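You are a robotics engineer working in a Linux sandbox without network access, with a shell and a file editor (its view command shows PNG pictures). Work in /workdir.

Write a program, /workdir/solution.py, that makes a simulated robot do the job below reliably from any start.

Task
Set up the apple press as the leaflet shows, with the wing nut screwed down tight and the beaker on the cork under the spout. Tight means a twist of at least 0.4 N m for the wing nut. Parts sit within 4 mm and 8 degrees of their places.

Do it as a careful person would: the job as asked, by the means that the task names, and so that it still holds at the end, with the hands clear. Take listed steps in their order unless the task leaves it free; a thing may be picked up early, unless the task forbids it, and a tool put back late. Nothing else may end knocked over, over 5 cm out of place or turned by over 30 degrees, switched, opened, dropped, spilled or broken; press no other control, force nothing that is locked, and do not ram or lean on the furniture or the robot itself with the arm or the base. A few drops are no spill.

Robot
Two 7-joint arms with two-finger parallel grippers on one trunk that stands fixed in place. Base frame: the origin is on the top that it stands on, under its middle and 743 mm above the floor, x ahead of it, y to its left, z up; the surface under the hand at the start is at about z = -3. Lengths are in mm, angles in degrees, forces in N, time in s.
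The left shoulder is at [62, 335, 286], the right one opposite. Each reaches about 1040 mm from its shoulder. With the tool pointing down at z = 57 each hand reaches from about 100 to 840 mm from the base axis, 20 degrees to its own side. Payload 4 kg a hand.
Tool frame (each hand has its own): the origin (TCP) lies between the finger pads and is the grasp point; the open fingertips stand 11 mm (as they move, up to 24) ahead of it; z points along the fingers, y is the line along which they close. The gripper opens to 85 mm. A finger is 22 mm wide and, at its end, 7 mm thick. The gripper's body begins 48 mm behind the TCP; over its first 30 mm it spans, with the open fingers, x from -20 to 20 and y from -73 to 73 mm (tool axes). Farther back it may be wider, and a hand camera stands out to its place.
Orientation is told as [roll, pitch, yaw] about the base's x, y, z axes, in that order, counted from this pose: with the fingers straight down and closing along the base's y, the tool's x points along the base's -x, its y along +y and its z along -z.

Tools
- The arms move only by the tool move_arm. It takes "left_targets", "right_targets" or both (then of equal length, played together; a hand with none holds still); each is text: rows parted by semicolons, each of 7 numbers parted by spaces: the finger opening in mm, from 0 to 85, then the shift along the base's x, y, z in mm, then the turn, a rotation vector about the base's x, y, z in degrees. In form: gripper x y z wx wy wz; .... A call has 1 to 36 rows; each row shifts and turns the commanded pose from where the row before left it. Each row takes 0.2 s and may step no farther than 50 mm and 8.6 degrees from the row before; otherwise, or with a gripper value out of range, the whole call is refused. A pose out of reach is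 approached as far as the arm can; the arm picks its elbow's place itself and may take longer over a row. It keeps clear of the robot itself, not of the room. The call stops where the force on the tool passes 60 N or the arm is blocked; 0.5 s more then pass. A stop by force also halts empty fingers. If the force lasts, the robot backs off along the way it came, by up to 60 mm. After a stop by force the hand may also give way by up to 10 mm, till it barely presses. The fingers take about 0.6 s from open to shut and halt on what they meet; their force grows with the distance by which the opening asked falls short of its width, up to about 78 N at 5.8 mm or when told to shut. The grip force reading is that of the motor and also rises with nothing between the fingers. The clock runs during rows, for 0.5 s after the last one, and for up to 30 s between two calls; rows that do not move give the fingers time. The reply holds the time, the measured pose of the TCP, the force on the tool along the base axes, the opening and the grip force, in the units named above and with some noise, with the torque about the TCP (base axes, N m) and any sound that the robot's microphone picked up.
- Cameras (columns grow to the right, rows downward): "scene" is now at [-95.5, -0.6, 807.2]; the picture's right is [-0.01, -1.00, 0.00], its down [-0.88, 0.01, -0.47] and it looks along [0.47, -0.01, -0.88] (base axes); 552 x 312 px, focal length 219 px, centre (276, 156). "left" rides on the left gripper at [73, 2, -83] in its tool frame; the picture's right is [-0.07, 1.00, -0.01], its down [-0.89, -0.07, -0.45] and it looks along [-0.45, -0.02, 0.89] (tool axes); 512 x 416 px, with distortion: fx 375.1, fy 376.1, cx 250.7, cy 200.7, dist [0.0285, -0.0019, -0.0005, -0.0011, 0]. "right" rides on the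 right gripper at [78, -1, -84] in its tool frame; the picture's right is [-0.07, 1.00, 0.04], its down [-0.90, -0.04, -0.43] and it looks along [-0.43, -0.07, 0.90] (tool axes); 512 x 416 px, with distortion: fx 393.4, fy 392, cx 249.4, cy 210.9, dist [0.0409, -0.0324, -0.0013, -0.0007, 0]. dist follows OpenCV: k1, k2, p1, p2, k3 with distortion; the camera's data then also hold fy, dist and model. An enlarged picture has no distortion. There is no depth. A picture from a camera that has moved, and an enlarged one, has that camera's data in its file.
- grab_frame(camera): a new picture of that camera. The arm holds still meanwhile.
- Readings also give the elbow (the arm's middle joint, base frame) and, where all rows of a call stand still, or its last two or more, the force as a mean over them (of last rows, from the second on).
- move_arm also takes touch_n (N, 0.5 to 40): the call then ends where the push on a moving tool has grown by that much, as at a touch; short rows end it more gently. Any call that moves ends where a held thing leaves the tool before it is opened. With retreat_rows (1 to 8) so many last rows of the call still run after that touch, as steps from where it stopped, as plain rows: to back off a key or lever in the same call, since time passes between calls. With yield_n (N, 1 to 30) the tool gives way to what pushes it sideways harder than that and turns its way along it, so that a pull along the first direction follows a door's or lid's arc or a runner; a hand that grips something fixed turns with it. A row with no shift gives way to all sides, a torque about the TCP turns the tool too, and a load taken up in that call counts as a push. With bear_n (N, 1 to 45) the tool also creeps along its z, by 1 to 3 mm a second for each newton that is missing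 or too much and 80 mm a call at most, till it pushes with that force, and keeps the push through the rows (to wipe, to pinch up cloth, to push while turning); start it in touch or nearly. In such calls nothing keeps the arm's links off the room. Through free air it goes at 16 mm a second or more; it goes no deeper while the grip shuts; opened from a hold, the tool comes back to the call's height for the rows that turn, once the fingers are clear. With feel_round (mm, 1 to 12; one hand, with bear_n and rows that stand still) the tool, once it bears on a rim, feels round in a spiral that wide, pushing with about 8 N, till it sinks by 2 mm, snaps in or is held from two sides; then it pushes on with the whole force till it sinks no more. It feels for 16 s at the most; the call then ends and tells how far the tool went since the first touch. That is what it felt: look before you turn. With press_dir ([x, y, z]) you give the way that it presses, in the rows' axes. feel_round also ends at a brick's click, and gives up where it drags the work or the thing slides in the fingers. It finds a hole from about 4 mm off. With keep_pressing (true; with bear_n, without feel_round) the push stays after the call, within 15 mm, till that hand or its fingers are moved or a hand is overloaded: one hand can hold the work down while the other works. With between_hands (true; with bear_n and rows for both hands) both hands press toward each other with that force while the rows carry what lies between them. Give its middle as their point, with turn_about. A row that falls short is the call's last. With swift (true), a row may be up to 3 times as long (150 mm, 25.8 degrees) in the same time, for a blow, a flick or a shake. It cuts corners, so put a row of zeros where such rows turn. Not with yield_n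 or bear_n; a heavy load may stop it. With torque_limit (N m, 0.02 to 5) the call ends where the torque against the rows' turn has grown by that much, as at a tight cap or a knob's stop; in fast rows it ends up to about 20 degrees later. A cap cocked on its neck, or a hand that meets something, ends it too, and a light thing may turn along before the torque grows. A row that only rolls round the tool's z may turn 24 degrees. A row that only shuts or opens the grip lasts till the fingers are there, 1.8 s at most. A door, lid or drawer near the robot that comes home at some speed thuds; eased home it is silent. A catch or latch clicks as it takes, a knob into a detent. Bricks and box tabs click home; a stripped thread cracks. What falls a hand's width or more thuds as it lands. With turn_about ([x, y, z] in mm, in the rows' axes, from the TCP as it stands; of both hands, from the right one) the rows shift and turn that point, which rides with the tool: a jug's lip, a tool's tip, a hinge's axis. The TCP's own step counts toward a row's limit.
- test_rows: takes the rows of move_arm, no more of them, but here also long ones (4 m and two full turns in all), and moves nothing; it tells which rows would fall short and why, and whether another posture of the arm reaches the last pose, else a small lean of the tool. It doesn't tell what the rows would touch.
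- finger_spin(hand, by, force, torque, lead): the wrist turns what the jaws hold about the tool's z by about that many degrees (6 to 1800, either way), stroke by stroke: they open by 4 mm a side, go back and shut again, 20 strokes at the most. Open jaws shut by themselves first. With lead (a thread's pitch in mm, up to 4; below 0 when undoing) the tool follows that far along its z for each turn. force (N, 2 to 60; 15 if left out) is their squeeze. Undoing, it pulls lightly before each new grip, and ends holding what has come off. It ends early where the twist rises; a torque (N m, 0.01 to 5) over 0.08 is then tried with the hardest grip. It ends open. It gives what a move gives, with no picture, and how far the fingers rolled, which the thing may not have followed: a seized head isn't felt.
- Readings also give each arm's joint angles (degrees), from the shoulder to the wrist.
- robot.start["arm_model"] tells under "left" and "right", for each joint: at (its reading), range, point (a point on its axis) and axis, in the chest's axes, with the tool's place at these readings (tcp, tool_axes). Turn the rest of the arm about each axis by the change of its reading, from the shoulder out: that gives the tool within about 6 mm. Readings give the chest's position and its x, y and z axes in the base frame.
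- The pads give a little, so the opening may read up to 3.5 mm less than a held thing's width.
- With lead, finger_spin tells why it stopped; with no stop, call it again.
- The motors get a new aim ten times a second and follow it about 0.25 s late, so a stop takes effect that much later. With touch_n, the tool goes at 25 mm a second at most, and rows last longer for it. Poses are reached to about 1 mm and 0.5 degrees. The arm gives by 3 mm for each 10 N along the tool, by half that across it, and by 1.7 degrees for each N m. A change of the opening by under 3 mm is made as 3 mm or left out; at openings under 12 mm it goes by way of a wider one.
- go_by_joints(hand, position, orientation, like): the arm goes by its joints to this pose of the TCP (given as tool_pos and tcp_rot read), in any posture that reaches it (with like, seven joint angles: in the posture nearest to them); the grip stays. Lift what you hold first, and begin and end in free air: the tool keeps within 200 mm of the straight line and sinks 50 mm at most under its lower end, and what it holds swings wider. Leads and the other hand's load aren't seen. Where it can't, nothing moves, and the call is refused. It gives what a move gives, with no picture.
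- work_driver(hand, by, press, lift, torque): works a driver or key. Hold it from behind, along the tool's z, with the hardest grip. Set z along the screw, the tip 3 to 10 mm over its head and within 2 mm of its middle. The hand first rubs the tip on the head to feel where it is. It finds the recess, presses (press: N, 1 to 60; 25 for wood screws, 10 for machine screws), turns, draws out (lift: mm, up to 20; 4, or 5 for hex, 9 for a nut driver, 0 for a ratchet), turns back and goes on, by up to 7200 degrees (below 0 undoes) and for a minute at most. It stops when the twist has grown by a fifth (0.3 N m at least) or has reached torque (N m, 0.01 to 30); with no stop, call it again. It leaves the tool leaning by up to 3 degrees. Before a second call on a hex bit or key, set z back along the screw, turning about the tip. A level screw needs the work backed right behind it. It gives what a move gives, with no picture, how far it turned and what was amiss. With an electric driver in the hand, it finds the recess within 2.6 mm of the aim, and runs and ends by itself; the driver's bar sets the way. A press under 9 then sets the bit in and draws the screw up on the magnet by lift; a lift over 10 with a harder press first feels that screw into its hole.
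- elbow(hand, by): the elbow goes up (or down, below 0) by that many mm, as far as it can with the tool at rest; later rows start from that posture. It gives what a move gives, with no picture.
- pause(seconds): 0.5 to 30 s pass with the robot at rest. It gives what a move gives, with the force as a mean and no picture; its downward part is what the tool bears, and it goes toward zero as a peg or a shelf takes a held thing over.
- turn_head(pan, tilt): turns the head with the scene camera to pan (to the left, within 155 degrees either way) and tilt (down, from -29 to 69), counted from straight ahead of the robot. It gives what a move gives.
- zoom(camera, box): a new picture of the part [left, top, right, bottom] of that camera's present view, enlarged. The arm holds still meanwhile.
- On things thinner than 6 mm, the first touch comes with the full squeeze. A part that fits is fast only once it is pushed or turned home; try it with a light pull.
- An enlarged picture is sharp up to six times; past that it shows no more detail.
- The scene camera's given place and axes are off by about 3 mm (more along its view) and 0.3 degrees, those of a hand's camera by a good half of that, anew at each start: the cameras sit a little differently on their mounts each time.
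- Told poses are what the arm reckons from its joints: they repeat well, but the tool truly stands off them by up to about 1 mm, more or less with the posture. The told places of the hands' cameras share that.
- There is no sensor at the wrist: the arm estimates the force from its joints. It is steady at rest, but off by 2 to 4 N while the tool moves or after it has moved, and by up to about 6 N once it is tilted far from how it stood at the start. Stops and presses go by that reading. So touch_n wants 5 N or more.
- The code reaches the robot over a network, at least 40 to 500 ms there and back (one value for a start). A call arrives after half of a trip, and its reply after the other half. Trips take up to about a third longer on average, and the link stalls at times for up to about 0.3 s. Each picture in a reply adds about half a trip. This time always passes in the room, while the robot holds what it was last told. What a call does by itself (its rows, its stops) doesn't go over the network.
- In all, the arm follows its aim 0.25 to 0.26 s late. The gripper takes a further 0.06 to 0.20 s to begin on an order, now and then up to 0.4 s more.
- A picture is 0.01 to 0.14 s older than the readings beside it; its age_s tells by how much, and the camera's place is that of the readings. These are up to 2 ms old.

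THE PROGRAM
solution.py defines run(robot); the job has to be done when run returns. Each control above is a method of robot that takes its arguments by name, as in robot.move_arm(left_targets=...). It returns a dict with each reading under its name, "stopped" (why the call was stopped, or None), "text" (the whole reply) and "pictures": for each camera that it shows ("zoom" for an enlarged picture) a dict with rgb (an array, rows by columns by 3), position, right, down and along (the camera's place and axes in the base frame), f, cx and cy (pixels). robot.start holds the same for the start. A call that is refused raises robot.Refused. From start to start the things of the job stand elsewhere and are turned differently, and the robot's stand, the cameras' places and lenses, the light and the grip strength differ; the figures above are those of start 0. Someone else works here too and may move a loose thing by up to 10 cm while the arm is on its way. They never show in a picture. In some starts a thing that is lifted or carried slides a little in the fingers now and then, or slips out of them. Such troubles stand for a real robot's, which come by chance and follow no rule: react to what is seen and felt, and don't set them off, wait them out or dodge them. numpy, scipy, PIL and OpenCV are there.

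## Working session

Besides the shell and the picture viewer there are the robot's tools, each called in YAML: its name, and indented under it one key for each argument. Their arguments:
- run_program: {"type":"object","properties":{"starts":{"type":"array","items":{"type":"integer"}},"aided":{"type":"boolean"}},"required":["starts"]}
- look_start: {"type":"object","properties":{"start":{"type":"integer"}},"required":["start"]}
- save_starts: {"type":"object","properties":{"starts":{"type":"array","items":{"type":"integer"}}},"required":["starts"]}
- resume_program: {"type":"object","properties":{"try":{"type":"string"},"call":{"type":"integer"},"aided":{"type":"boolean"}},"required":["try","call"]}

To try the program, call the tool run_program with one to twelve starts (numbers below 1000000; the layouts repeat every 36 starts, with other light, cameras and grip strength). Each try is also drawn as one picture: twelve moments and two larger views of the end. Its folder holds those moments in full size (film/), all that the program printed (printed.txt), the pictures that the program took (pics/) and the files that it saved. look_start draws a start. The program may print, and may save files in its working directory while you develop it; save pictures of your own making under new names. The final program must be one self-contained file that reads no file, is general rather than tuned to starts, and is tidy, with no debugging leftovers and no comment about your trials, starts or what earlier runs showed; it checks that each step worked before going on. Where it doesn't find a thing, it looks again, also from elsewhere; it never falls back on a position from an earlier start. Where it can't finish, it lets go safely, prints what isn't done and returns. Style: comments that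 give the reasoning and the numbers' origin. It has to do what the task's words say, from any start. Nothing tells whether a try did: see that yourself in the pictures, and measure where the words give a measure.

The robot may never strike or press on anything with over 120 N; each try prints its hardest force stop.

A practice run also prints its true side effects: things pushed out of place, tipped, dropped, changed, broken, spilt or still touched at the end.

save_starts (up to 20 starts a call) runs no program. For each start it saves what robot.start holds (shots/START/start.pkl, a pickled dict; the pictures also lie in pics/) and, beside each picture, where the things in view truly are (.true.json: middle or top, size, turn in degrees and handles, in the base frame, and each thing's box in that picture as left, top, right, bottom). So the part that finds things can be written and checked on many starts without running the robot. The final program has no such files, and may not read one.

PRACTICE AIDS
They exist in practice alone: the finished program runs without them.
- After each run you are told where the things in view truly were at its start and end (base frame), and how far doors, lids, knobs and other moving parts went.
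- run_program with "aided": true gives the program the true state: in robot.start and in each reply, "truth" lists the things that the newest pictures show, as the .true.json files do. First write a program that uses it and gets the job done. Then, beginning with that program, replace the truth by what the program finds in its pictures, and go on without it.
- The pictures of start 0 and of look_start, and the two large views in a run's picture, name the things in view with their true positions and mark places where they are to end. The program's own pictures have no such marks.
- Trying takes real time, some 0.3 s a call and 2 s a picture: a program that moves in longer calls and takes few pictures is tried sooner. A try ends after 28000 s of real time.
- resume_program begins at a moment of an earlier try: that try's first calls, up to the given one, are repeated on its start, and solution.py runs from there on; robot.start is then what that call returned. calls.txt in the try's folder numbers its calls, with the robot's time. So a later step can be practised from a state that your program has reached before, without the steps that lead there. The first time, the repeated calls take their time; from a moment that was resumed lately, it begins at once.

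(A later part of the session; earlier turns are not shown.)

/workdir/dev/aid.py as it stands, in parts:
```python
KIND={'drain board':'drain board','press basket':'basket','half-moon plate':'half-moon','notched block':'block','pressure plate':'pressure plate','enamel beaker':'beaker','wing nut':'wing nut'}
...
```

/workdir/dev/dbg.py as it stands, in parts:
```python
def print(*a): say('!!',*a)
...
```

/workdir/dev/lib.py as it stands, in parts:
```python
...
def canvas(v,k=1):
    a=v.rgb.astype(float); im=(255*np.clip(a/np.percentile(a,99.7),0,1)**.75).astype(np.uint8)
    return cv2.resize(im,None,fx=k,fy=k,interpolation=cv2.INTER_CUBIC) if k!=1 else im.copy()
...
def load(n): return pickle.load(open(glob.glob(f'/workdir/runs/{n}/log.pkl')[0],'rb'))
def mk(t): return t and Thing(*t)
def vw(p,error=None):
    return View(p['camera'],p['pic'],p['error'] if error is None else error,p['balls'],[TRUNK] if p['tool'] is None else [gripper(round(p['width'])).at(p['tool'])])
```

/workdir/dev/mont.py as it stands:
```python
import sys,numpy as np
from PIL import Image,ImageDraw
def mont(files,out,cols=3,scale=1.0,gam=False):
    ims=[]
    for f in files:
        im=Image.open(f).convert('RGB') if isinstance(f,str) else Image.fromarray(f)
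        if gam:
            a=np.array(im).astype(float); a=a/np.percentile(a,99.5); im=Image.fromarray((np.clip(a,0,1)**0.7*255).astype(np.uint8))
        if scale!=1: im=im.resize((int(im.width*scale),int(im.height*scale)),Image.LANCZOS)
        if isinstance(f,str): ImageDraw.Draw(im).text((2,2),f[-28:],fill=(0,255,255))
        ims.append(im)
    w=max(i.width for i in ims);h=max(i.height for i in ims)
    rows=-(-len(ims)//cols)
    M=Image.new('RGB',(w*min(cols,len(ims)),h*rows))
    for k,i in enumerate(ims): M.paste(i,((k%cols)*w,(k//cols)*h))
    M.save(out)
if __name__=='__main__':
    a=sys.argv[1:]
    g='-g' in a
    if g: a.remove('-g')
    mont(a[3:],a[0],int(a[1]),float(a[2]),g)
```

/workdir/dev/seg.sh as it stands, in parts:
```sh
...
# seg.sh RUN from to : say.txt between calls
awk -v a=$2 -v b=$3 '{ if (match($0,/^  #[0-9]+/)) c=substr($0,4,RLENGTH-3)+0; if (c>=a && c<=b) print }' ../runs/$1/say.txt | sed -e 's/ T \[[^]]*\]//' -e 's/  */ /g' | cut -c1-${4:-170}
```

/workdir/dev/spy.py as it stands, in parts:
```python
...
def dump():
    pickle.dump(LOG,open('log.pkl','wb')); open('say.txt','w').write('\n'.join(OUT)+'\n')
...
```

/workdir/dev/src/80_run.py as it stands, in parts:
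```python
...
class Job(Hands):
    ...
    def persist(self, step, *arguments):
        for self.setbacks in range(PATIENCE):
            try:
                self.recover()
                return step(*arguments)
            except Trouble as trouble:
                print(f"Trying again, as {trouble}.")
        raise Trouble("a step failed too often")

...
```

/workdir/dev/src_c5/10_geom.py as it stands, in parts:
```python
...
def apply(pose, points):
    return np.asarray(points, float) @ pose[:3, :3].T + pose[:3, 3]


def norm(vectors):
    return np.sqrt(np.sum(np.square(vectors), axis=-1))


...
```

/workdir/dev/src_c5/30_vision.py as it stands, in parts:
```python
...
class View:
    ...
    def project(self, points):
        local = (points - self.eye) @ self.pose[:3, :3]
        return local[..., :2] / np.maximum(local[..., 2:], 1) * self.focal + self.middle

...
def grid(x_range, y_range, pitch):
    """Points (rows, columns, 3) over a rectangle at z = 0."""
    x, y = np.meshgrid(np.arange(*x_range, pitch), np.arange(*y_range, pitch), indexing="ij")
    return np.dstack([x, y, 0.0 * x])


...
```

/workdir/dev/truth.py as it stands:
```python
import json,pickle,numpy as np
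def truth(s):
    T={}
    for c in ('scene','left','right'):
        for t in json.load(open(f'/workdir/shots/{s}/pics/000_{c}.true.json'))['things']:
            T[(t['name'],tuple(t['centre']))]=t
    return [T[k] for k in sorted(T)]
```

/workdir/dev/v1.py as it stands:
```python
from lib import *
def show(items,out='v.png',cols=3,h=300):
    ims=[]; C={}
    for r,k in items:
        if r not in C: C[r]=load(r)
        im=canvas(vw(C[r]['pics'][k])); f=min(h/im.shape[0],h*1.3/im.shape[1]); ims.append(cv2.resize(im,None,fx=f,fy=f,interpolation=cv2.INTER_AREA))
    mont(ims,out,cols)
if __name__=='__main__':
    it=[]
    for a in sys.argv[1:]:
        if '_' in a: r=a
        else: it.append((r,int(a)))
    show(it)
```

run_program:
  starts: [19,20,21,23,24,25,26,27,28,29]
  aided: true

```text
start 19: the program ran to its end; ended at 1275 s after 445 calls; force stops 0; side effects: none; picture: runs/033_start19/film.png
truly, at the start (base frame, mm): drain board middle [550.0, -32.0, 4.0], turned 13.0 degrees; press basket middle [280.0, 43.0, 27.0], turned -70.0 degrees; half-moon plate middle [466.0, -142.0, 5.0], turned 77.0 degrees; half-moon plate middle [339.0, 160.0, 5.0], turned 20.0 degrees; notched block middle [92.0, 140.0, 3.0], turned -20.0 degrees; notched block middle [264.0, -480.0, 3.0], turned -138.0 degrees; notched block middle [242.0, -297.0, 3.0], turned 32.0 degrees; notched block middle [410.0, -310.0, 3.0], turned 49.0 degrees; pressure plate middle [467.0, 339.0, 3.0], turned 101.0 degrees; enamel beaker middle [504.0, -282.0, 18.0], turned -81.0 degrees; wing nut middle [236.0, -172.0, 5.0], turned 99.0 degrees; press leaflet middle [717.0, -445.0, 116.0], turned -77.0 degrees
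truly, at the end (base frame, mm): drain board middle [352.0, -113.0, 82.0], turned 32.0 degrees; press basket middle [353.0, -112.0, 113.0], turned -75.0 degrees; half-moon plate middle [380.0, -110.0, 143.0], turned -86.0 degrees; half-moon plate middle [329.0, -115.0, 143.0], turned 95.0 degrees; notched block middle [376.0, -111.0, 175.0], turned -83.0 degrees; notched block middle [331.0, -116.0, 175.0], turned -83.0 degrees; notched block middle [353.0, -91.0, 160.0], turned 7.0 degrees; notched block middle [356.0, -137.0, 160.0], turned -173.0 degrees; pressure plate middle [353.0, -114.0, 194.0], turned 43.0 degrees; enamel beaker middle [504.0, -282.0, 18.0], turned -81.0 degrees; wing nut middle [236.0, -172.0, 5.0], turned 99.0 degrees

start 20: the program ran to its end; ended at 876 s after 286 calls; force stops 0; side effects: none; picture: runs/033_start20/film.png
truly, at the start (base frame, mm): drain board middle [414.0, 80.0, 10.0], turned 62.0 degrees; press basket middle [448.0, 279.0, 32.0], turned -87.0 degrees; half-moon plate middle [279.0, 489.0, 11.0], turned -160.0 degrees; half-moon plate middle [338.0, 265.0, 11.0], turned -70.0 degrees; notched block middle [375.0, -35.0, 9.0], turned -135.0 degrees; notched block middle [26.0, -160.0, 9.0], turned -12.0 degrees; notched block middle [176.0, -412.0, 9.0], turned 172.0 degrees; notched block middle [401.0, -103.0, 9.0], turned -152.0 degrees; pressure plate middle [185.0, 233.0, 9.0], turned -84.0 degrees; enamel beaker middle [232.0, -315.0, 24.0], turned 96.0 degrees; wing nut middle [275.0, -396.0, 11.0], turned 87.0 degrees; press leaflet middle [630.0, -285.0, 128.0], turned -79.0 degrees
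truly, at the end (base frame, mm): drain board middle [251.0, 8.0, 86.0], turned 42.0 degrees; press basket middle [252.0, 9.0, 116.0], turned -90.0 degrees; half-moon plate middle [283.0, 18.0, 154.0], turned -43.0 degrees; half-moon plate middle [226.0, 6.0, 145.0], turned 96.0 degrees; notched block middle [375.0, -35.0, 9.0], turned -135.0 degrees; notched block middle [26.0, -160.0, 9.0], turned -12.0 degrees; notched block middle [176.0, -412.0, 9.0], turned 172.0 degrees; notched block middle [401.0, -103.0, 9.0], turned -152.0 degrees; pressure plate middle [185.0, 233.0, 9.0], turned -84.0 degrees; enamel beaker middle [232.0, -315.0, 24.0], turned 96.0 degrees; wing nut middle [275.0, -396.0, 11.0], turned 87.0 degrees

start 21: the program ran to its end; ended at 887 s after 393 calls; force stops 0; side effects: none; picture: runs/033_start21/film.png
truly, at the start (base frame, mm): drain board middle [539.0, 80.0, 11.0], turned -153.0 degrees; press basket middle [177.0, 133.0, 36.0], turned -65.0 degrees; half-moon plate middle [351.0, 169.0, 12.0], turned 155.0 degrees; half-moon plate middle [291.0, 318.0, 12.0], turned -66.0 degrees; notched block middle [421.0, -217.0, 10.0], turned -75.0 degrees; notched block middle [336.0, -529.0, 10.0], turned -88.0 degrees; notched block middle [348.0, -364.0, 10.0], turned -93.0 degrees; notched block middle [473.0, -387.0, 10.0], turned 153.0 degrees; pressure plate middle [458.0, 381.0, 10.0], turned -69.0 degrees; enamel beaker middle [331.0, -238.0, 27.0], turned -19.0 degrees; wing nut middle [213.0, -256.0, 12.0], turned 41.0 degrees; press leaflet middle [640.0, -313.0, 127.0], turned -93.0 degrees
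truly, at the end (base frame, mm): drain board middle [303.0, -25.0, 96.0], turned 164.0 degrees; press basket middle [303.0, -23.0, 129.0], turned -64.0 degrees; half-moon plate middle [274.0, -22.0, 161.0], turned 85.0 degrees; half-moon plate middle [329.0, -27.0, 161.0], turned -95.0 degrees; notched block middle [300.0, -49.0, 179.0], turned -5.0 degrees; notched block middle [276.0, -22.0, 196.0], turned -94.0 degrees; notched block middle [304.0, 0.0, 179.0], turned -5.0 degrees; notched block middle [326.0, -26.0, 195.0], turned 86.0 degrees; pressure plate middle [302.0, -25.0, 216.0], turned -130.0 degrees; enamel beaker middle [292.0, -146.0, 41.0], turned -59.0 degrees; wing nut middle [303.0, -25.0, 239.0], turned -26.0 degrees; press leaflet middle [640.0, -313.0, 127.0], turned -93.0 degrees

start 23: the program ran to its end; ended at 1241 s after 364 calls; force stops 0; side effects: none; picture: runs/033_start23/film.png
truly, at the start (base frame, mm): drain board middle [502.0, 299.0, 3.0], turned -131.0 degrees; press basket middle [268.0, 366.0, 28.0], turned 148.0 degrees; half-moon plate middle [418.0, -212.0, 4.0], turned 66.0 degrees; half-moon plate middle [334.0, 523.0, 4.0], turned 144.0 degrees; notched block middle [99.0, -180.0, 2.0], turned -41.0 degrees; notched block middle [429.0, -41.0, 2.0], turned -148.0 degrees; notched block middle [194.0, -2.0, 2.0], turned -58.0 degrees; notched block middle [309.0, -174.0, 2.0], turned 62.0 degrees; pressure plate middle [196.0, 553.0, 2.0], turned 25.0 degrees; enamel beaker middle [335.0, -51.0, 19.0], turned -75.0 degrees; wing nut middle [447.0, 560.0, 4.0], turned 53.0 degrees; press leaflet middle [670.0, -49.0, 116.0], turned -88.0 degrees
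truly, at the end (base frame, mm): drain board middle [319.0, 192.0, 88.0], turned -171.0 degrees; press basket middle [320.0, 193.0, 121.0], turned 57.0 degrees; half-moon plate middle [569.0, 141.0, 25.0], turned -178.0 degrees; half-moon plate middle [292.0, 192.0, 153.0], turned 92.0 degrees; notched block middle [99.0, -180.0, 2.0], turned -41.0 degrees; notched block middle [429.0, -41.0, 2.0], turned -148.0 degrees; notched block middle [194.0, -2.0, 2.0], turned -58.0 degrees; notched block middle [309.0, -174.0, 2.0], turned 62.0 degrees; pressure plate middle [196.0, 553.0, 2.0], turned 25.0 degrees; enamel beaker middle [335.0, -51.0, 19.0], turned -75.0 degrees; wing nut middle [447.0, 560.0, 4.0], turned 53.0 degrees

start 24: the program ran to its end; ended at 1157 s after 480 calls; force stops 0; side effects: none; picture: runs/033_start24/film.png
truly, at the start (base frame, mm): drain board middle [515.0, 108.0, 7.0], turned -31.0 degrees; press basket middle [261.0, 274.0, 32.0], turned -41.0 degrees; half-moon plate middle [407.0, 438.0, 8.0], turned -33.0 degrees; half-moon plate middle [445.0, 299.0, 8.0], turned -84.0 degrees; notched block middle [25.0, -190.0, 6.0], turned -9.0 degrees; notched block middle [101.0, -90.0, 6.0], turned 60.0 degrees; notched block middle [273.0, -160.0, 6.0], turned 46.0 degrees; notched block middle [426.0, -142.0, 6.0], turned -40.0 degrees; pressure plate middle [281.0, 491.0, 6.0], turned -14.0 degrees; enamel beaker middle [175.0, -372.0, 23.0], turned -138.0 degrees; wing nut middle [175.0, -19.0, 8.0], turned 14.0 degrees
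truly, at the end (base frame, mm): drain board middle [323.0, 84.0, 93.0], turned -71.0 degrees; press basket middle [322.0, 86.0, 127.0], turned -40.0 degrees; half-moon plate middle [294.0, 87.0, 159.0], turned 85.0 degrees; half-moon plate middle [350.0, 83.0, 159.0], turned -94.0 degrees; notched block middle [348.0, 81.0, 195.0], turned 85.0 degrees; notched block middle [324.0, 108.0, 178.0], turned -5.0 degrees; notched block middle [320.0, 58.0, 178.0], turned -4.0 degrees; notched block middle [298.0, 86.0, 195.0], turned -94.0 degrees; pressure plate middle [323.0, 82.0, 216.0], turned -56.0 degrees; enamel beaker middle [175.0, -372.0, 23.0], turned -138.0 degrees; wing nut middle [175.0, -19.0, 8.0], turned 14.0 degrees

start 25: the program ran to its end; ended at 571 s after 200 calls; force stops 0; side effects: none; picture: runs/033_start25/film.png
truly, at the start (base frame, mm): drain board middle [587.0, 145.0, 7.0], turned 175.0 degrees; press basket middle [227.0, 219.0, 30.0], turned -160.0 degrees; half-moon plate middle [381.0, -134.0, 8.0], turned -154.0 degrees; half-moon plate middle [553.0, 399.0, 8.0], turned 126.0 degrees; notched block middle [479.0, -21.0, 6.0], turned -161.0 degrees; notched block middle [34.0, -120.0, 6.0], turned -70.0 degrees; notched block middle [187.0, -205.0, 6.0], turned 5.0 degrees; notched block middle [423.0, -289.0, 6.0], turned -41.0 degrees; pressure plate middle [407.0, 520.0, 6.0], turned -139.0 degrees; enamel beaker middle [295.0, -274.0, 21.0], turned 39.0 degrees; wing nut middle [188.0, 352.0, 8.0], turned 47.0 degrees
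truly, at the end (base frame, mm): drain board middle [300.0, 50.0, 84.0], turned 154.0 degrees; press basket middle [299.0, 49.0, 114.0], turned -166.0 degrees; half-moon plate middle [274.0, 50.0, 143.0], turned 88.0 degrees; half-moon plate middle [217.0, 356.0, 21.0], turned 24.0 degrees; notched block middle [479.0, -21.0, 6.0], turned -161.0 degrees; notched block middle [34.0, -120.0, 6.0], turned -70.0 degrees; notched block middle [187.0, -205.0, 6.0], turned 5.0 degrees; notched block middle [423.0, -289.0, 6.0], turned -41.0 degrees; pressure plate middle [407.0, 520.0, 6.0], turned -139.0 degrees; enamel beaker middle [295.0, -274.0, 21.0], turned 39.0 degrees; wing nut middle [183.0, 354.0, 8.0], turned 44.0 degrees

start 26: the program ran to its end; ended at 1311 s after 482 calls; force stops 0; side effects: sr crib2 is still touched; picture: runs/033_start26/film.png
truly, at the start (base frame, mm): drain board middle [206.0, -28.0, 4.0], turned -56.0 degrees; press basket middle [481.0, -224.0, 26.0], turned 180.0 degrees; half-moon plate middle [130.0, 158.0, 5.0], turned -58.0 degrees; half-moon plate middle [624.0, -78.0, 5.0], turned -39.0 degrees; notched block middle [317.0, -563.0, 3.0], turned 142.0 degrees; notched block middle [241.0, -629.0, 3.0], turned 28.0 degrees; notched block middle [101.0, -222.0, 3.0], turned 87.0 degrees; notched block middle [351.0, -409.0, 3.0], turned -18.0 degrees; pressure plate middle [446.0, 151.0, 3.0], turned 97.0 degrees; enamel beaker middle [258.0, -413.0, 18.0], turned 91.0 degrees; wing nut middle [175.0, -436.0, 5.0], turned 80.0 degrees; press leaflet middle [462.0, -664.0, 124.0], turned -94.0 degrees
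truly, at the end (base frame, mm): drain board middle [314.0, -203.0, 81.0], turned 4.0 degrees; press basket middle [315.0, -202.0, 112.0], turned 178.0 degrees; half-moon plate middle [290.0, -199.0, 141.0], turned 81.0 degrees; half-moon plate middle [340.0, -206.0, 141.0], turned -98.0 degrees; notched block middle [487.0, -172.0, 3.0], turned 40.0 degrees; notched block middle [315.0, -182.0, 182.0], turned -7.0 degrees; notched block middle [319.0, -180.0, 158.0], turned -8.0 degrees; notched block middle [310.0, -226.0, 158.0], turned -7.0 degrees; pressure plate middle [446.0, 151.0, 3.0], turned 97.0 degrees; enamel beaker middle [258.0, -413.0, 18.0], turned 91.0 degrees

start 27: the program ran to its end; ended at 786 s after 251 calls; force stops 0; side effects: none; picture: runs/033_start27/film.png
truly, at the start (base frame, mm): drain board middle [484.0, 191.0, 6.0], turned 87.0 degrees; press basket middle [301.0, 156.0, 31.0], turned 156.0 degrees; half-moon plate middle [205.0, 301.0, 7.0], turned 166.0 degrees; half-moon plate middle [428.0, 489.0, 7.0], turned 35.0 degrees; notched block middle [468.0, -446.0, 4.0], turned 121.0 degrees; notched block middle [371.0, -317.0, 4.0], turned 32.0 degrees; notched block middle [476.0, -184.0, 4.0], turned -98.0 degrees; notched block middle [181.0, -48.0, 4.0], turned 89.0 degrees; pressure plate middle [407.0, 331.0, 4.0], turned 152.0 degrees; enamel beaker middle [479.0, -336.0, 22.0], turned 50.0 degrees; wing nut middle [389.0, -438.0, 7.0], turned 104.0 degrees
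truly, at the end (base frame, mm): drain board middle [333.0, -23.0, 93.0], turned 4.0 degrees; press basket middle [331.0, -23.0, 127.0], turned 147.0 degrees; half-moon plate middle [111.0, -45.0, 7.0], turned 74.0 degrees; half-moon plate middle [361.0, -22.0, 160.0], turned -88.0 degrees; notched block middle [468.0, -446.0, 4.0], turned 121.0 degrees; notched block middle [371.0, -317.0, 4.0], turned 32.0 degrees; notched block middle [476.0, -184.0, 4.0], turned -98.0 degrees; notched block middle [181.0, -48.0, 4.0], turned 89.0 degrees; pressure plate middle [407.0, 331.0, 4.0], turned 152.0 degrees; enamel beaker middle [479.0, -336.0, 22.0], turned 50.0 degrees; wing nut middle [389.0, -438.0, 7.0], turned 104.0 degrees; press leaflet middle [685.0, -250.0, 122.0], turned -90.0 degrees

start 28: the program ran to its end; ended at 1263 s after 411 calls; force stops 0; side effects: none; picture: runs/033_start28/film.png
truly, at the start (base frame, mm): drain board middle [508.0, 144.0, 5.0], turned 48.0 degrees; press basket middle [175.0, 153.0, 28.0], turned 109.0 degrees; half-moon plate middle [186.0, 300.0, 6.0], turned 92.0 degrees; half-moon plate middle [297.0, 224.0, 6.0], turned -90.0 degrees; notched block middle [327.0, -321.0, 4.0], turned 78.0 degrees; notched block middle [471.0, -250.0, 4.0], turned 56.0 degrees; notched block middle [308.0, -409.0, 4.0], turned -142.0 degrees; notched block middle [177.0, -432.0, 4.0], turned 6.0 degrees; pressure plate middle [460.0, 405.0, 4.0], turned 160.0 degrees; enamel beaker middle [447.0, -57.0, 19.0], turned -55.0 degrees; wing nut middle [448.0, -372.0, 6.0], turned -125.0 degrees; press leaflet middle [660.0, -295.0, 121.0], turned -85.0 degrees
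truly, at the end (base frame, mm): drain board middle [318.0, -9.0, 83.0], turned 28.0 degrees; press basket middle [319.0, -9.0, 113.0], turned 105.0 degrees; half-moon plate middle [293.0, -8.0, 143.0], turned 88.0 degrees; half-moon plate middle [344.0, -11.0, 143.0], turned -92.0 degrees; notched block middle [317.0, -32.0, 160.0], turned 178.0 degrees; notched block middle [318.0, 13.0, 160.0], turned 178.0 degrees; notched block middle [294.0, -9.0, 175.0], turned -91.0 degrees; notched block middle [177.0, -432.0, 4.0], turned 6.0 degrees; pressure plate middle [460.0, 405.0, 4.0], turned 160.0 degrees; enamel beaker middle [447.0, -57.0, 19.0], turned -55.0 degrees; wing nut middle [448.0, -372.0, 6.0], turned -125.0 degrees; press leaflet middle [660.0, -295.0, 121.0], turned -85.0 degrees

start 29: the program ran to its end; ended at 1850 s after 680 calls; force stops 0; side effects: none; picture: runs/033_start29/film.png
truly, at the start (base frame, mm): drain board middle [488.0, 337.0, 11.0], turned -13.0 degrees; press basket middle [397.0, 518.0, 37.0], turned -67.0 degrees; half-moon plate middle [130.0, 538.0, 12.0], turned -107.0 degrees; half-moon plate middle [614.0, 607.0, 12.0], turned -140.0 degrees; notched block middle [174.0, 426.0, 10.0], turned 72.0 degrees; notched block middle [314.0, 67.0, 10.0], turned 92.0 degrees; notched block middle [232.0, -141.0, 10.0], turned -173.0 degrees; notched block middle [202.0, -7.0, 10.0], turned 120.0 degrees; pressure plate middle [271.0, 834.0, 10.0], turned -151.0 degrees; enamel beaker middle [484.0, 123.0, 27.0], turned 148.0 degrees; wing nut middle [143.0, 102.0, 12.0], turned 10.0 degrees; press leaflet middle [654.0, -35.0, 143.0], turned -92.0 degrees
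truly, at the end (base frame, mm): drain board middle [322.0, 333.0, 99.0], turned -53.0 degrees; press basket middle [322.0, 333.0, 134.0], turned -68.0 degrees; half-moon plate middle [352.0, 334.0, 167.0], turned -90.0 degrees; half-moon plate middle [295.0, 334.0, 167.0], turned 90.0 degrees; notched block middle [324.0, 306.0, 186.0], turned -3.0 degrees; notched block middle [325.0, 368.0, 186.0], turned -179.0 degrees; notched block middle [296.0, 332.0, 205.0], turned -90.0 degrees; notched block middle [336.0, 366.0, 208.0], turned -47.0 degrees; pressure plate middle [271.0, 834.0, 10.0], turned -151.0 degrees; enamel beaker middle [484.0, 123.0, 27.0], turned 148.0 degrees; wing nut middle [143.0, 102.0, 12.0], turned 10.0 degrees
```

```bash
cd /workdir/dev; for s in 19 20 21 23 24 25 26 27 28 29; do echo "== $s"; grep -E "^!!|^>examine|^@.*pass|Error" ../runs/033_start$s/say.txt | sed -e 's/  */ /g' -e 's/Trying again, as //' -e 's/\[0\.[0-9]*, 0\.[0-9]*, 0\.[0-9]*, 0\.[0-9]*, 0\.[0-9]*, 0\.[0-9]*, /[../' -e 's/array//' | cut -c1-170 | uniq -c | sed 's/^ *1 //' ; done
```

```text
== 19
!! FAULT over press half-moon [ 0. -0.4 130.8]
!! fault.
>examine half-moon [ 327.3 -117.2 273.9] 120 [..0.57, 0.64, 0.83] [(([ 328.6, -114.7, 143.4]), 'err [-0.4 0.3 0.4] yaw 0 tilt 0/0')]
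!! the right arm was stopped: stopped in row 7 (right hand): the held thing left the tool; the commanded pose is now the measured one.
>examine block [ 97. 153.4 -5.8] 28 [0.88] [(([ 95.8, 152.3, 3.8]), 'err [-0.2 0.3 0.8] yaw -0 tilt 0/0')]
!! FAULT over press pressure plate [ 0. -0. 47.1]
!! fault.
>examine pressure plate [ 353.3 -114. 242.1] 120 [..0.62, 0.63, 0.64] [(([443.6, -78.1, 38.7]), 'err [ 90.6 35.9 -155.3] yaw 0 tilt 0/101')]
!! the pressure plate is not where it was.
>examine pressure plate [443.6 -78.1 38.7] 120 [..0.46, 0.5, 0.58] [(([390.5, -47.8, 39.3]), 'err [ 37.5 66.2 -154.7] yaw 0 tilt 0/114')]
!! the pressure plate is not where it was.
>examine pressure plate [390.5 -47.8 39.3] 120 [..0.5, 0.51, 0.52] []
>examine pressure plate [ 357. -149.2 211.7] 120 [..0.59, 0.62, 0.62] [(([437.4, -82.8, 31.3]), 'err [ 84.4 31.2 -162.7] yaw 0 tilt 0/92')]
!! the fingers missed the pressure plate.
>examine pressure plate [438.2 -78.1 32.2] 120 [..0.45, 0.53, 0.53] []
>examine pressure plate [ 357. -149.2 211.7] 120 [..0.62, 0.63, 0.72] [(([425.3, -79.5, 32.5]), 'err [ 72.3 34.5 -161.5] yaw 0 tilt 0/82')]
      2 !! no pressure plate was found within reach.
== 20
!! FAULT over press half-moon [-10.1 1.9 150. ]
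!! fault.
>examine half-moon [555.1 -14.8 -0.2] 28 [0.92] [(([556. , -12.6, 10.8]), 'err [ 0. -0.6 -0.2] yaw -0 tilt 0/0')]
!! FAULT over press half-moon [-0. -0.1 83. ]
!! fault.
>examine half-moon [275.5 10.2 227.6] 120 [..0.53, 0.54, 0.57] []
>examine half-moon [ 174.8 -396.6 -0.2] 28 [0.42] []
>examine half-moon [253.9 -26.7 214.3] 120 [..0.64, 0.65, 0.67] [(([315. , 54.1, 32.4]), 'err [ 32. 36.1 -121.6] yaw -43 tilt 121/92')]
!! the half-moon is not where it was.
>examine half-moon [315. 54.1 32.4] 120 [..0.44, 0.46, 0.49] []
>examine half-moon [ 175. -391.5 -0.2] 28 [0.45] []
>examine half-moon [253.9 -26.7 214.3] 120 [..0.61, 0.66, 0.69] [(([281.4, 20.5, 153.1]), 'err [-1.6 2.5 -0.9] yaw -4 tilt 121/121')]
      4 !! no half-moon was found within reach.
== 21
!! FAULT over press half-moon [ 0. -0. 70.6]
!! fault.
>examine half-moon [329.4 -25.9 230.6] 120 [..0.61, 0.63, 0.85] [(([327.8, -26.8, 160.7]), 'err [-1.2 0.2 -0.3] yaw -0 tilt 0/0')]
!! FAULT over press wing nut [14.6 23.2 74.8]
!! fault.
>examine wing nut [258. 266.1 -0. ] 28 [0.79] [(([260.3, 271.5, 11.8]), 'err [ 0.3 1.5 -0.2] yaw 0 tilt 0/0')]
== 23
!! the basket is not where it was.
!! FAULT over press half-moon [ -0. -0.1 107.2]
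!! fault.
>examine half-moon [290.9 191.4 259.8] 120 [..0.53, 0.61, 0.8] [(([293.1, 195.8, 154. ]), 'err [0.1 0.8 1. ] yaw -1 tilt 0/0')]
!! the right arm was stopped: stopped in row 5 (right hand): the held thing left the tool; the commanded pose is now the measured one.
>examine half-moon [ 420.3 -208.2 -6.7] 28 [0.71] [(([ 419.1, -211.1, 5.3]), 'err [ 0.1 -1.1 1.3] yaw 0 tilt 0/0')]
!! FAULT over press half-moon [ 0. -0.1 100.1]
!! fault.
>examine half-moon [546.8 140.6 -6.7] 28 [0.52] []
>examine half-moon [554.8 124.7 -6.7] 28 [0.56] []
>examine half-moon [568.7 141.3 -6.7] 28 [0.56] []
>examine half-moon [346.7 194. 253.1] 120 [..0.51, 0.51, 0.52] []
>examine half-moon [204.4 210.7 -6.7] 28 [0.54] []
>examine half-moon [320.1 154.8 219.3] 120 [..0.51, 0.53, 0.53] []
>examine half-moon [221.5 224.6 -6.7] 28 [0.5] []
>examine half-moon [681.9 201.1 -6.7] 28 [0.4] []
!! no half-moon was found within reach.
>examine half-moon [549.5 140.6 -6.7] 28 [0.59] [(([569.9, 153.3, 26.7]), 'err [ 0.9 12.3 1.7] yaw 0 tilt 91/91')]
      3 !! no half-moon was found within reach.
== 24
!! the half-moon is not where it was.
>examine half-moon [512.8 321.9 -3.4] 28 [0.65] [(([512.9, 323.3, 8.8]), 'err [-0.1 2.3 0.8] yaw 1 tilt 0/0')]
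!! FAULT over press half-moon [ -8.5 33.7 165. ]
!! fault.
>examine half-moon [ 90.8 194.9 -3.4] 28 [0.84] [(([ 91.3, 194.2, 8.8]), 'err [-0.7 0.2 0.8] yaw 0 tilt 180/180')]
@ 179 == pass right
!! FAULT over press block [-0.3 -0.1 73.6]
!! fault.
>examine block [464.1 -33.9 -3.4] 28 [0.83] [(([464.2, -33.4, 7. ]), 'err [-0.8 0.6 1. ] yaw 0 tilt 90/90')]
@ 314 == pass left
!! FAULT over press pressure plate [ 0. 0.1 97.2]
!! fault.
>examine pressure plate [323. 83.6 312.4] 120 [..0.55, 0.55, 0.57] []
>examine pressure plate [319.3 44.9 224.9] 120 [..0.55, 0.56, 0.57] []
!! no pressure plate was found within reach.
>examine pressure plate [323. 83.6 312.4] 120 [..0.57, 0.57, 0.57] []
>examine pressure plate [319.3 44.9 224.9] 120 [..0.58, 0.59, 0.62] [(([404.7, 75.7, 38.4]), 'err [ 81.7 -6.3 -177.6] yaw 0 tilt 0/81')]
      4 !! no pressure plate was found within reach.
== 25
!! the half-moon is not where it was.
>examine half-moon [555.1 467.3 -2.8] 28 [0.65] [(([564.7, 473.7, 8.2]), 'err [-0.3 -1.3 0.2] yaw 0 tilt 0/0')]
!! FAULT over press half-moon [-24.6 34. 149.7]
!! fault.
>examine half-moon [225.3 359.6 -2.8] 28 [0.5] []
>examine half-moon [301.5 82.5 292.8] 120 [..0.61, 0.65, 0.67] [(([367.5, 55.6, 39.3]), 'err [ 93.5 5.6 -103.7] yaw -22 tilt 0/82')]
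      4 !! no half-moon was found within reach.
== 26
!! FAULT over press half-moon [-0.1 -0.1 74.4]
!! fault.
>examine half-moon [ 337.9 -207.8 215.1] 120 [..0.67, 0.68, 0.78] [(([ 336.4, -202.5, 142. ]), 'err [-0.6 -0.5 1. ] yaw -0 tilt 0/0')]
!! FAULT over press block [-0.6 0.1 60.6]
!! fault.
>examine block [ 314.4 -181.9 218.1] 120 [..0.69, 0.69, 0.71] [(([ 338.3, -130.7, 10.9]), 'err [ 22.3 52.3 -147.1] yaw 2 tilt 0/4')]
!! the block does not go down to its place.
>examine block [258.8 164.5 -6. ] 28 [0.8] [(([258.3, 165.7, 3.4]), 'err [ 0.3 -0.3 0.4] yaw 0 tilt 0/0')]
!! the block does not go down to its place.
>examine block [259. 164.4 -6. ] 28 [0.82] [(([258.2, 165.7, 3.4]), 'err [ 0.2 -0.3 0.4] yaw 0 tilt 0/0')]
!! the left arm did not get there: stopped (left hand): the held thing left the tool; the commanded pose is now the measured one.
>examine block [ 484.6 -174. -6. ] 28 [0.78] [(([ 486.6, -172.9, 3.4]), 'err [-0.4 -0.9 0.4] yaw -1 tilt 180/180')]
!! the block does not go down to its place.
>examine block [259.8 165.2 -6. ] 28 [0.79] [(([259.4, 166.6, 3.4]), 'err [ 0.4 -0.4 0.4] yaw -0 tilt 0/0')]
!! the block does not go down to its place.
== 27
!! the basket does not go down to its place.
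!! FAULT over press half-moon [ 0. -0.2 106.1]
!! fault.
>examine half-moon [112.9 -44.9 -4.4] 28 [0.85] [(([111.2, -45.3, 8.1]), 'err [ 0.2 -0.3 1.1] yaw 0 tilt 180/180')]
      6 !! no half-moon was found within reach.
== 28
!! the fingers missed the block.
>examine block [207.5 12. 5.2] 120 [..0.62, 0.66, 0.66] [(([224.1, -89.8, 26.5]), 'err [-102.9 231.2 22.5] yaw 10 tilt 0/9')]
!! the fingers missed the block.
>examine block [220.8 -89.5 25.6] 120 [..0.51, 0.55, 0.57] []
>examine block [207.3 22.2 -4.1] 28 [0.74] [(([229.6, 37.6, 8.1]), 'err [-97.4 358.6 4.1] yaw 10 tilt 0/70')]
!! the block is not where it was.
>examine block [ 282.2 -477.1 -4.1] 28 [0.82] [(([ 281.6, -478. , 5.3]), 'err [ 0.6 -0. 1.3] yaw -0 tilt 0/0')]
!! the right arm did not get there: stopped (right hand): the held thing left the tool; the commanded pose is now the measured one.
>examine block [ 364.9 -366.3 -4.1] 28 [0.85] [(([ 364.9, -367. , 5.3]), 'err [ 0.9 -0. 1.3] yaw 0 tilt 90/90')]
@ 352 == pass left
      6 !! no block was found within reach.
== 29
!! the drain board is not where it was.
!! the left arm was stopped: stopped in row 7 (left hand): the held thing left the tool; the commanded pose is now the measured one.
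>examine half-moon [114.3 562.6 0.3] 28 [0.79] [(([114.8, 561.7, 12.9]), 'err [-0.2 -0.3 0.9] yaw -0 tilt 0/0')]
!! FAULT over press half-moon [ 0. -0.1 48.1]
!! fault.
>examine half-moon [350.8 331.1 214.9] 120 [..0.58, 0.62, 0.79] [(([347.8, 338.1, 167.1]), 'err [-0.1 0.1 0.1] yaw 0 tilt 0/0')]
!! FAULT over press block [ 0.1 0.1 73.9]
!! fault.
>examine block [219.4 184.4 0.3] 28 [0.52] []
>examine block [321.7 357.5 260.1] 120 [..0.62, 0.63, 0.77] [(([321.3, 357.4, 186.6]), 'err [-0.7 0.4 0.6] yaw -1 tilt 0/0')]
!! FAULT over press block [ -2.5 12.6 133.8]
!! fault.
>examine block [212.3 354.1 0.3] 28 [0.69] [(([240.4, 355.2, 29.2]), 'err [ -83.6 -2.8 -156.8] yaw -88 tilt 0/5')]
!! the block does not go down to its place.
>examine block [ 82.6 746. 0.3] 28 [0.84] [(([ 82.4, 751.3, 11. ]), 'err [ 0.4 -0.7 1. ] yaw -0 tilt 0/0')]
!! the left arm did not get there: stopped (left hand): the held thing left the tool; the commanded pose is now the measured one.
>examine block [460.9 480.7 0.3] 28 [0.37] [(([240.4, 355.2, 29.2]), 'err [ -81.6 -12.8 -156.8] yaw 87 tilt 0/5')]
>examine block [120. 731.6 0.3] 28 [0.89] [(([151.5, 736.3, 11. ]), 'err [-0.5 -0.7 1. ] yaw -0 tilt 0/0')]
!! the block does not go down to its place.
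>examine block [ 82.4 749.3 0.3] 28 [0.84] [(([ 81. , 752.5, 11. ]), 'err [ 0. -0.5 1. ] yaw -0 tilt 0/0')]
!! the block does not go down to its place.
>examine block [ 82.7 746.5 0.3] 28 [0.84] [(([ 82.1, 751.3, 11. ]), 'err [ 0.1 -0.7 1. ] yaw 0 tilt 0/0')]
!! the fingers missed the block.
>examine block [467.6 483.3 0.3] 28 [0.31] []
>examine block [212.3 353.6 0.3] 28 [0.68] [(([240.4, 356.2, 32.7]), 'err [ -84.6 -11.8 -153.3] yaw 89 tilt 0/4')]
!! the fingers missed the block.
>examine block [467.5 483.2 0.3] 28 [0.34] []
>examine block [242. 362.4 32.7] 120 [..0.64, 0.69, 0.72] [(([243. , 244. , 35.8]), 'err [ -81. -62. -150.2] yaw -86 tilt 0/0')]
!! the fingers missed the block.
>examine block [246.9 243. 36.2] 120 [..0.52, 0.55, 0.63] [(([237.5, 357.8, 26.4]), 'err [ -87.5 -10.2 -159.6] yaw 89 tilt 0/21')]
!! the fingers missed the block.
>examine block [120.1 971.1 0.3] 28 [0.41] []
>examine block [238.3 360. 27.6] 120 [..0.54, 0.58, 0.62] [(([320.8, 427.5, 32.5]), 'err [ -4.2 59.5 -153.5] yaw 14 tilt 0/63')]
!! the fingers missed the block.
>examine block [321.6 427.7 32.5] 120 [..0.57, 0.58, 0.6] [(([308.2, 417. , 36.8]), 'err [ -16.8 49. -149.2] yaw -1 tilt 0/23')]
!! no block was found within reach.
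```

```bash
cd /workdir/dev; export OMP_NUM_THREADS=1 OPENBLAS_NUM_THREADS=1; cat > mkcases.py <<'E'
from lib import *
# cases for the close look: views, known things, true places
out=[]
for d in sorted(sum([glob.glob('/workdir/runs/%s_*'%a) for a in sys.argv[2:]],[])):
    L=pickle.load(open(d+'/log.pkl','rb'))
    for c in L.get('cases',[]):
        kind,target,reach,K=c if len(c)==4 else (c[0],c[1],28,c[2])
        if not K: continue
        P=[L['pics'][k] for k in K]
        T={tuple(t['centre']):t for p in P for t in p['truth'] or [] if KIND.get(t['name'])==kind}
        known=[mk(t) for t in P[0]['loose']+P[0]['fitted']]
        T=[t for t in T.values() if not any(k.kind==kind and norm(k.centre-t['centre'])<9 for k in known)]
        out.append(dict(name=d.split('/')[-1],kind=kind,target=target,reach=reach,K=K,P=P,true=T,blind=not any(p['truth'] for p in P)))
        print(len(out)-1,out[-1]['name'][:3],out[-1]['name'][9:],kind[:5],reach,K[0],len(K),[(t['centre'],t['tilt']) for t in T if norm((t['centre']-target)[:2])<reach+15],'BLIND'*out[-1]['blind'])
pickle.dump(out,open(sys.argv[1],'wb'))
E
python3 mkcases.py c33.pkl 033 | sed 's/\.0//g'; ls -la c33.pkl
```

```text
0 033 19 half- 120 48 3 [([329, -115, 143], 0)] 
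1 033 19 block 28 72 3 [([96, 152, 3], 0)] 
2 033 19 press 120 99 3 [([353, -114, 194], 0)] 
3 033 19 press 120 111 3 [([353, -114, 194], 0)] 
4 033 19 press 120 123 2 [([353, -114, 194], 0)] 
5 033 19 press 120 133 3 [([353, -114, 194], 0)] 
6 033 19 press 120 146 3 [([353, -114, 194], 0)] 
7 033 19 press 120 157 3 [([353, -114, 194], 0)] 
8 033 20 half- 28 46 2 [([556, -12, 11], 0)] 
9 033 20 half- 120 66 3 [([283, 18, 154], 121)] 
10 033 20 half- 28 75 2 [] 
11 033 20 half- 120 79 3 [([283, 18, 154], 121)] 
12 033 20 half- 120 91 3 [([283, 18, 154], 121)] 
13 033 20 half- 28 100 2 [] 
14 033 20 half- 120 104 3 [([283, 18, 154], 121)] 
15 033 21 half- 120 44 3 [([329, -27, 161], 0)] 
16 033 21 wing  28 84 3 [([260, 270, 12], 0)] 
17 033 23 half- 120 50 3 [([293, 195, 153], 0)] 
18 033 23 half- 28 68 3 [([419, -210, 4], 0)] 
19 033 23 half- 28 82 3 [([569, 141, 25], 91)] 
20 033 23 half- 28 85 3 [([569, 141, 25], 91)] 
21 033 23 half- 28 89 3 [([569, 141, 25], 91)] 
22 033 23 half- 120 92 3 [] 
23 033 23 half- 28 103 2 [] 
24 033 23 half- 120 105 3 [] 
25 033 23 half- 28 120 2 [] 
26 033 23 half- 28 122 2 [] 
27 033 23 half- 28 133 3 [([569, 141, 25], 91)] 
28 033 24 half- 28 42 3 [([513, 321, 8], 0)] 
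29 033 24 half- 28 62 2 [([92, 194, 8], 180)] 
30 033 24 block 28 84 3 [([465, -34, 6], 90)] 
31 033 24 press 120 126 3 [([323, 82, 216], 0)] 
32 033 24 press 120 137 3 [([323, 82, 216], 0)] 
33 033 24 press 120 162 3 [([323, 82, 216], 0)] 
34 033 24 press 120 173 3 [([323, 82, 216], 0)] 
35 033 25 half- 28 44 3 [([565, 475, 8], 0)] 
36 033 25 half- 28 58 2 [([217, 356, 21], 90)] 
37 033 25 half- 120 61 3 [] 
38 033 26 half- 120 40 3 [([337, -202, 141], 0)] 
39 033 26 block 120 73 3 [([316, -183, 158], 0)] 
40 033 26 block 28 95 3 [([258, 166, 3], 0)] 
41 033 26 block 28 117 3 [([258, 166, 3], 0)] 
42 033 26 block 28 130 3 [([487, -172, 3], 180)] 
43 033 26 block 28 152 3 [([259, 167, 3], 0)] 
44 033 27 half- 28 62 3 [([111, -45, 7], 180)] 
45 033 28 block 120 67 3 [] 
46 033 28 block 120 80 3 [] 
47 033 28 block 28 89 3 [] 
48 033 28 block 28 113 3 [([281, -478, 4], 0)] 
49 033 28 block 28 126 3 [([364, -367, 4], 90)] 
50 033 29 half- 28 44 3 [([115, 562, 12], 0)] 
51 033 29 half- 120 56 3 [([348, 338, 167], 0)] 
52 033 29 block 28 88 3 [] 
53 033 29 block 120 92 3 [([322, 357, 186], 0)] 
54 033 29 block 28 106 1 [] 
55 033 29 block 28 126 3 [([82, 752, 10], 0)] 
56 033 29 block 28 139 3 [] 
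57 033 29 block 28 142 3 [([152, 737, 10], 0)] 
58 033 29 block 28 164 3 [([81, 753, 10], 0)] 
59 033 29 block 28 186 3 [([82, 752, 10], 0)] 
60 033 29 block 28 204 3 [] 
61 033 29 block 28 207 1 [] 
62 033 29 block 28 217 3 [] 
63 033 29 block 120 221 2 [([325, 368, 186], 0), ([336, 366, 208], 90)] 
64 033 29 block 120 233 3 [] 
65 033 29 block 28 245 3 [] 
66 033 29 block 120 249 2 [([325, 368, 186], 0), ([336, 366, 208], 90)] 
67 033 29 block 120 261 3 [([325, 368, 186], 0), ([336, 366, 208], 90)] 
-rw-r--r-- 1 agent agent 122131455 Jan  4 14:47 c33.pkl
```

```bash
cd /workdir/dev; export OMP_NUM_THREADS=1 OPENBLAS_NUM_THREADS=1; python3 - <<'E'
from v1 import *
show([('033_start23',88+1),('033_start23',90),('033_start25',58),('033_start25',59),('033_start20',104),('033_start20',105),('033_start28',89),('033_start28',90),('033_start29',261),('033_start29',262),('033_start19',99),('033_start27',62)],cols=4,h=260)
E
```

```text
(no output)
```

View /workdir/dev/v.png

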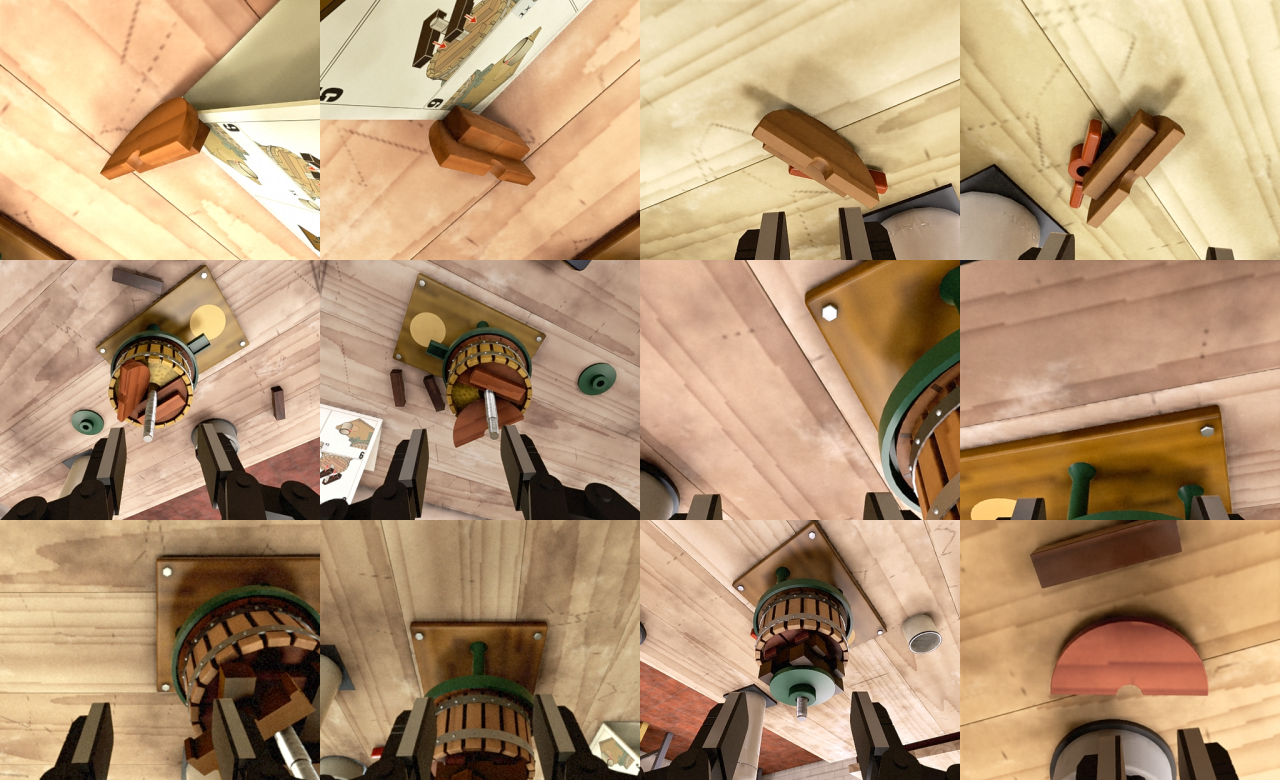

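```bash
cd /workdir/dev; export OMP_NUM_THREADS=1 OPENBLAS_NUM_THREADS=1; cat > t18.py <<'E'
from lib import *
# where are the press's legs? draw guesses
C=pickle.load(open('c33.pkl','rb')); ims=[]
for c,j in ((47,1),(47,2),(14,0),(14,1),(67,1),(2,0)):
    p=C[c]['P'][j]; v=vw(p); pr=mk(p['press'])
    G=apply(pr.frame,grid((-100,170),(-100,100),.5)+[0,0,12]); px=v.project(G).astype(np.float32)
    im=cv2.remap(canvas(v),px,None,cv2.INTER_LINEAR)
    for r in (40,50,60): cv2.circle(im,(200,200),2*r,(0,255,255),1)
    for a in range(0,360,30): cv2.line(im,(200,200),(int(200+130*np.sin(np.radians(a))),int(200+130*np.cos(np.radians(a)))),(255,0,0),1)
    ims.append(im[:400])
mont(ims,'v.png',3)
E
python3 t18.py
```

```text
(no output)
```

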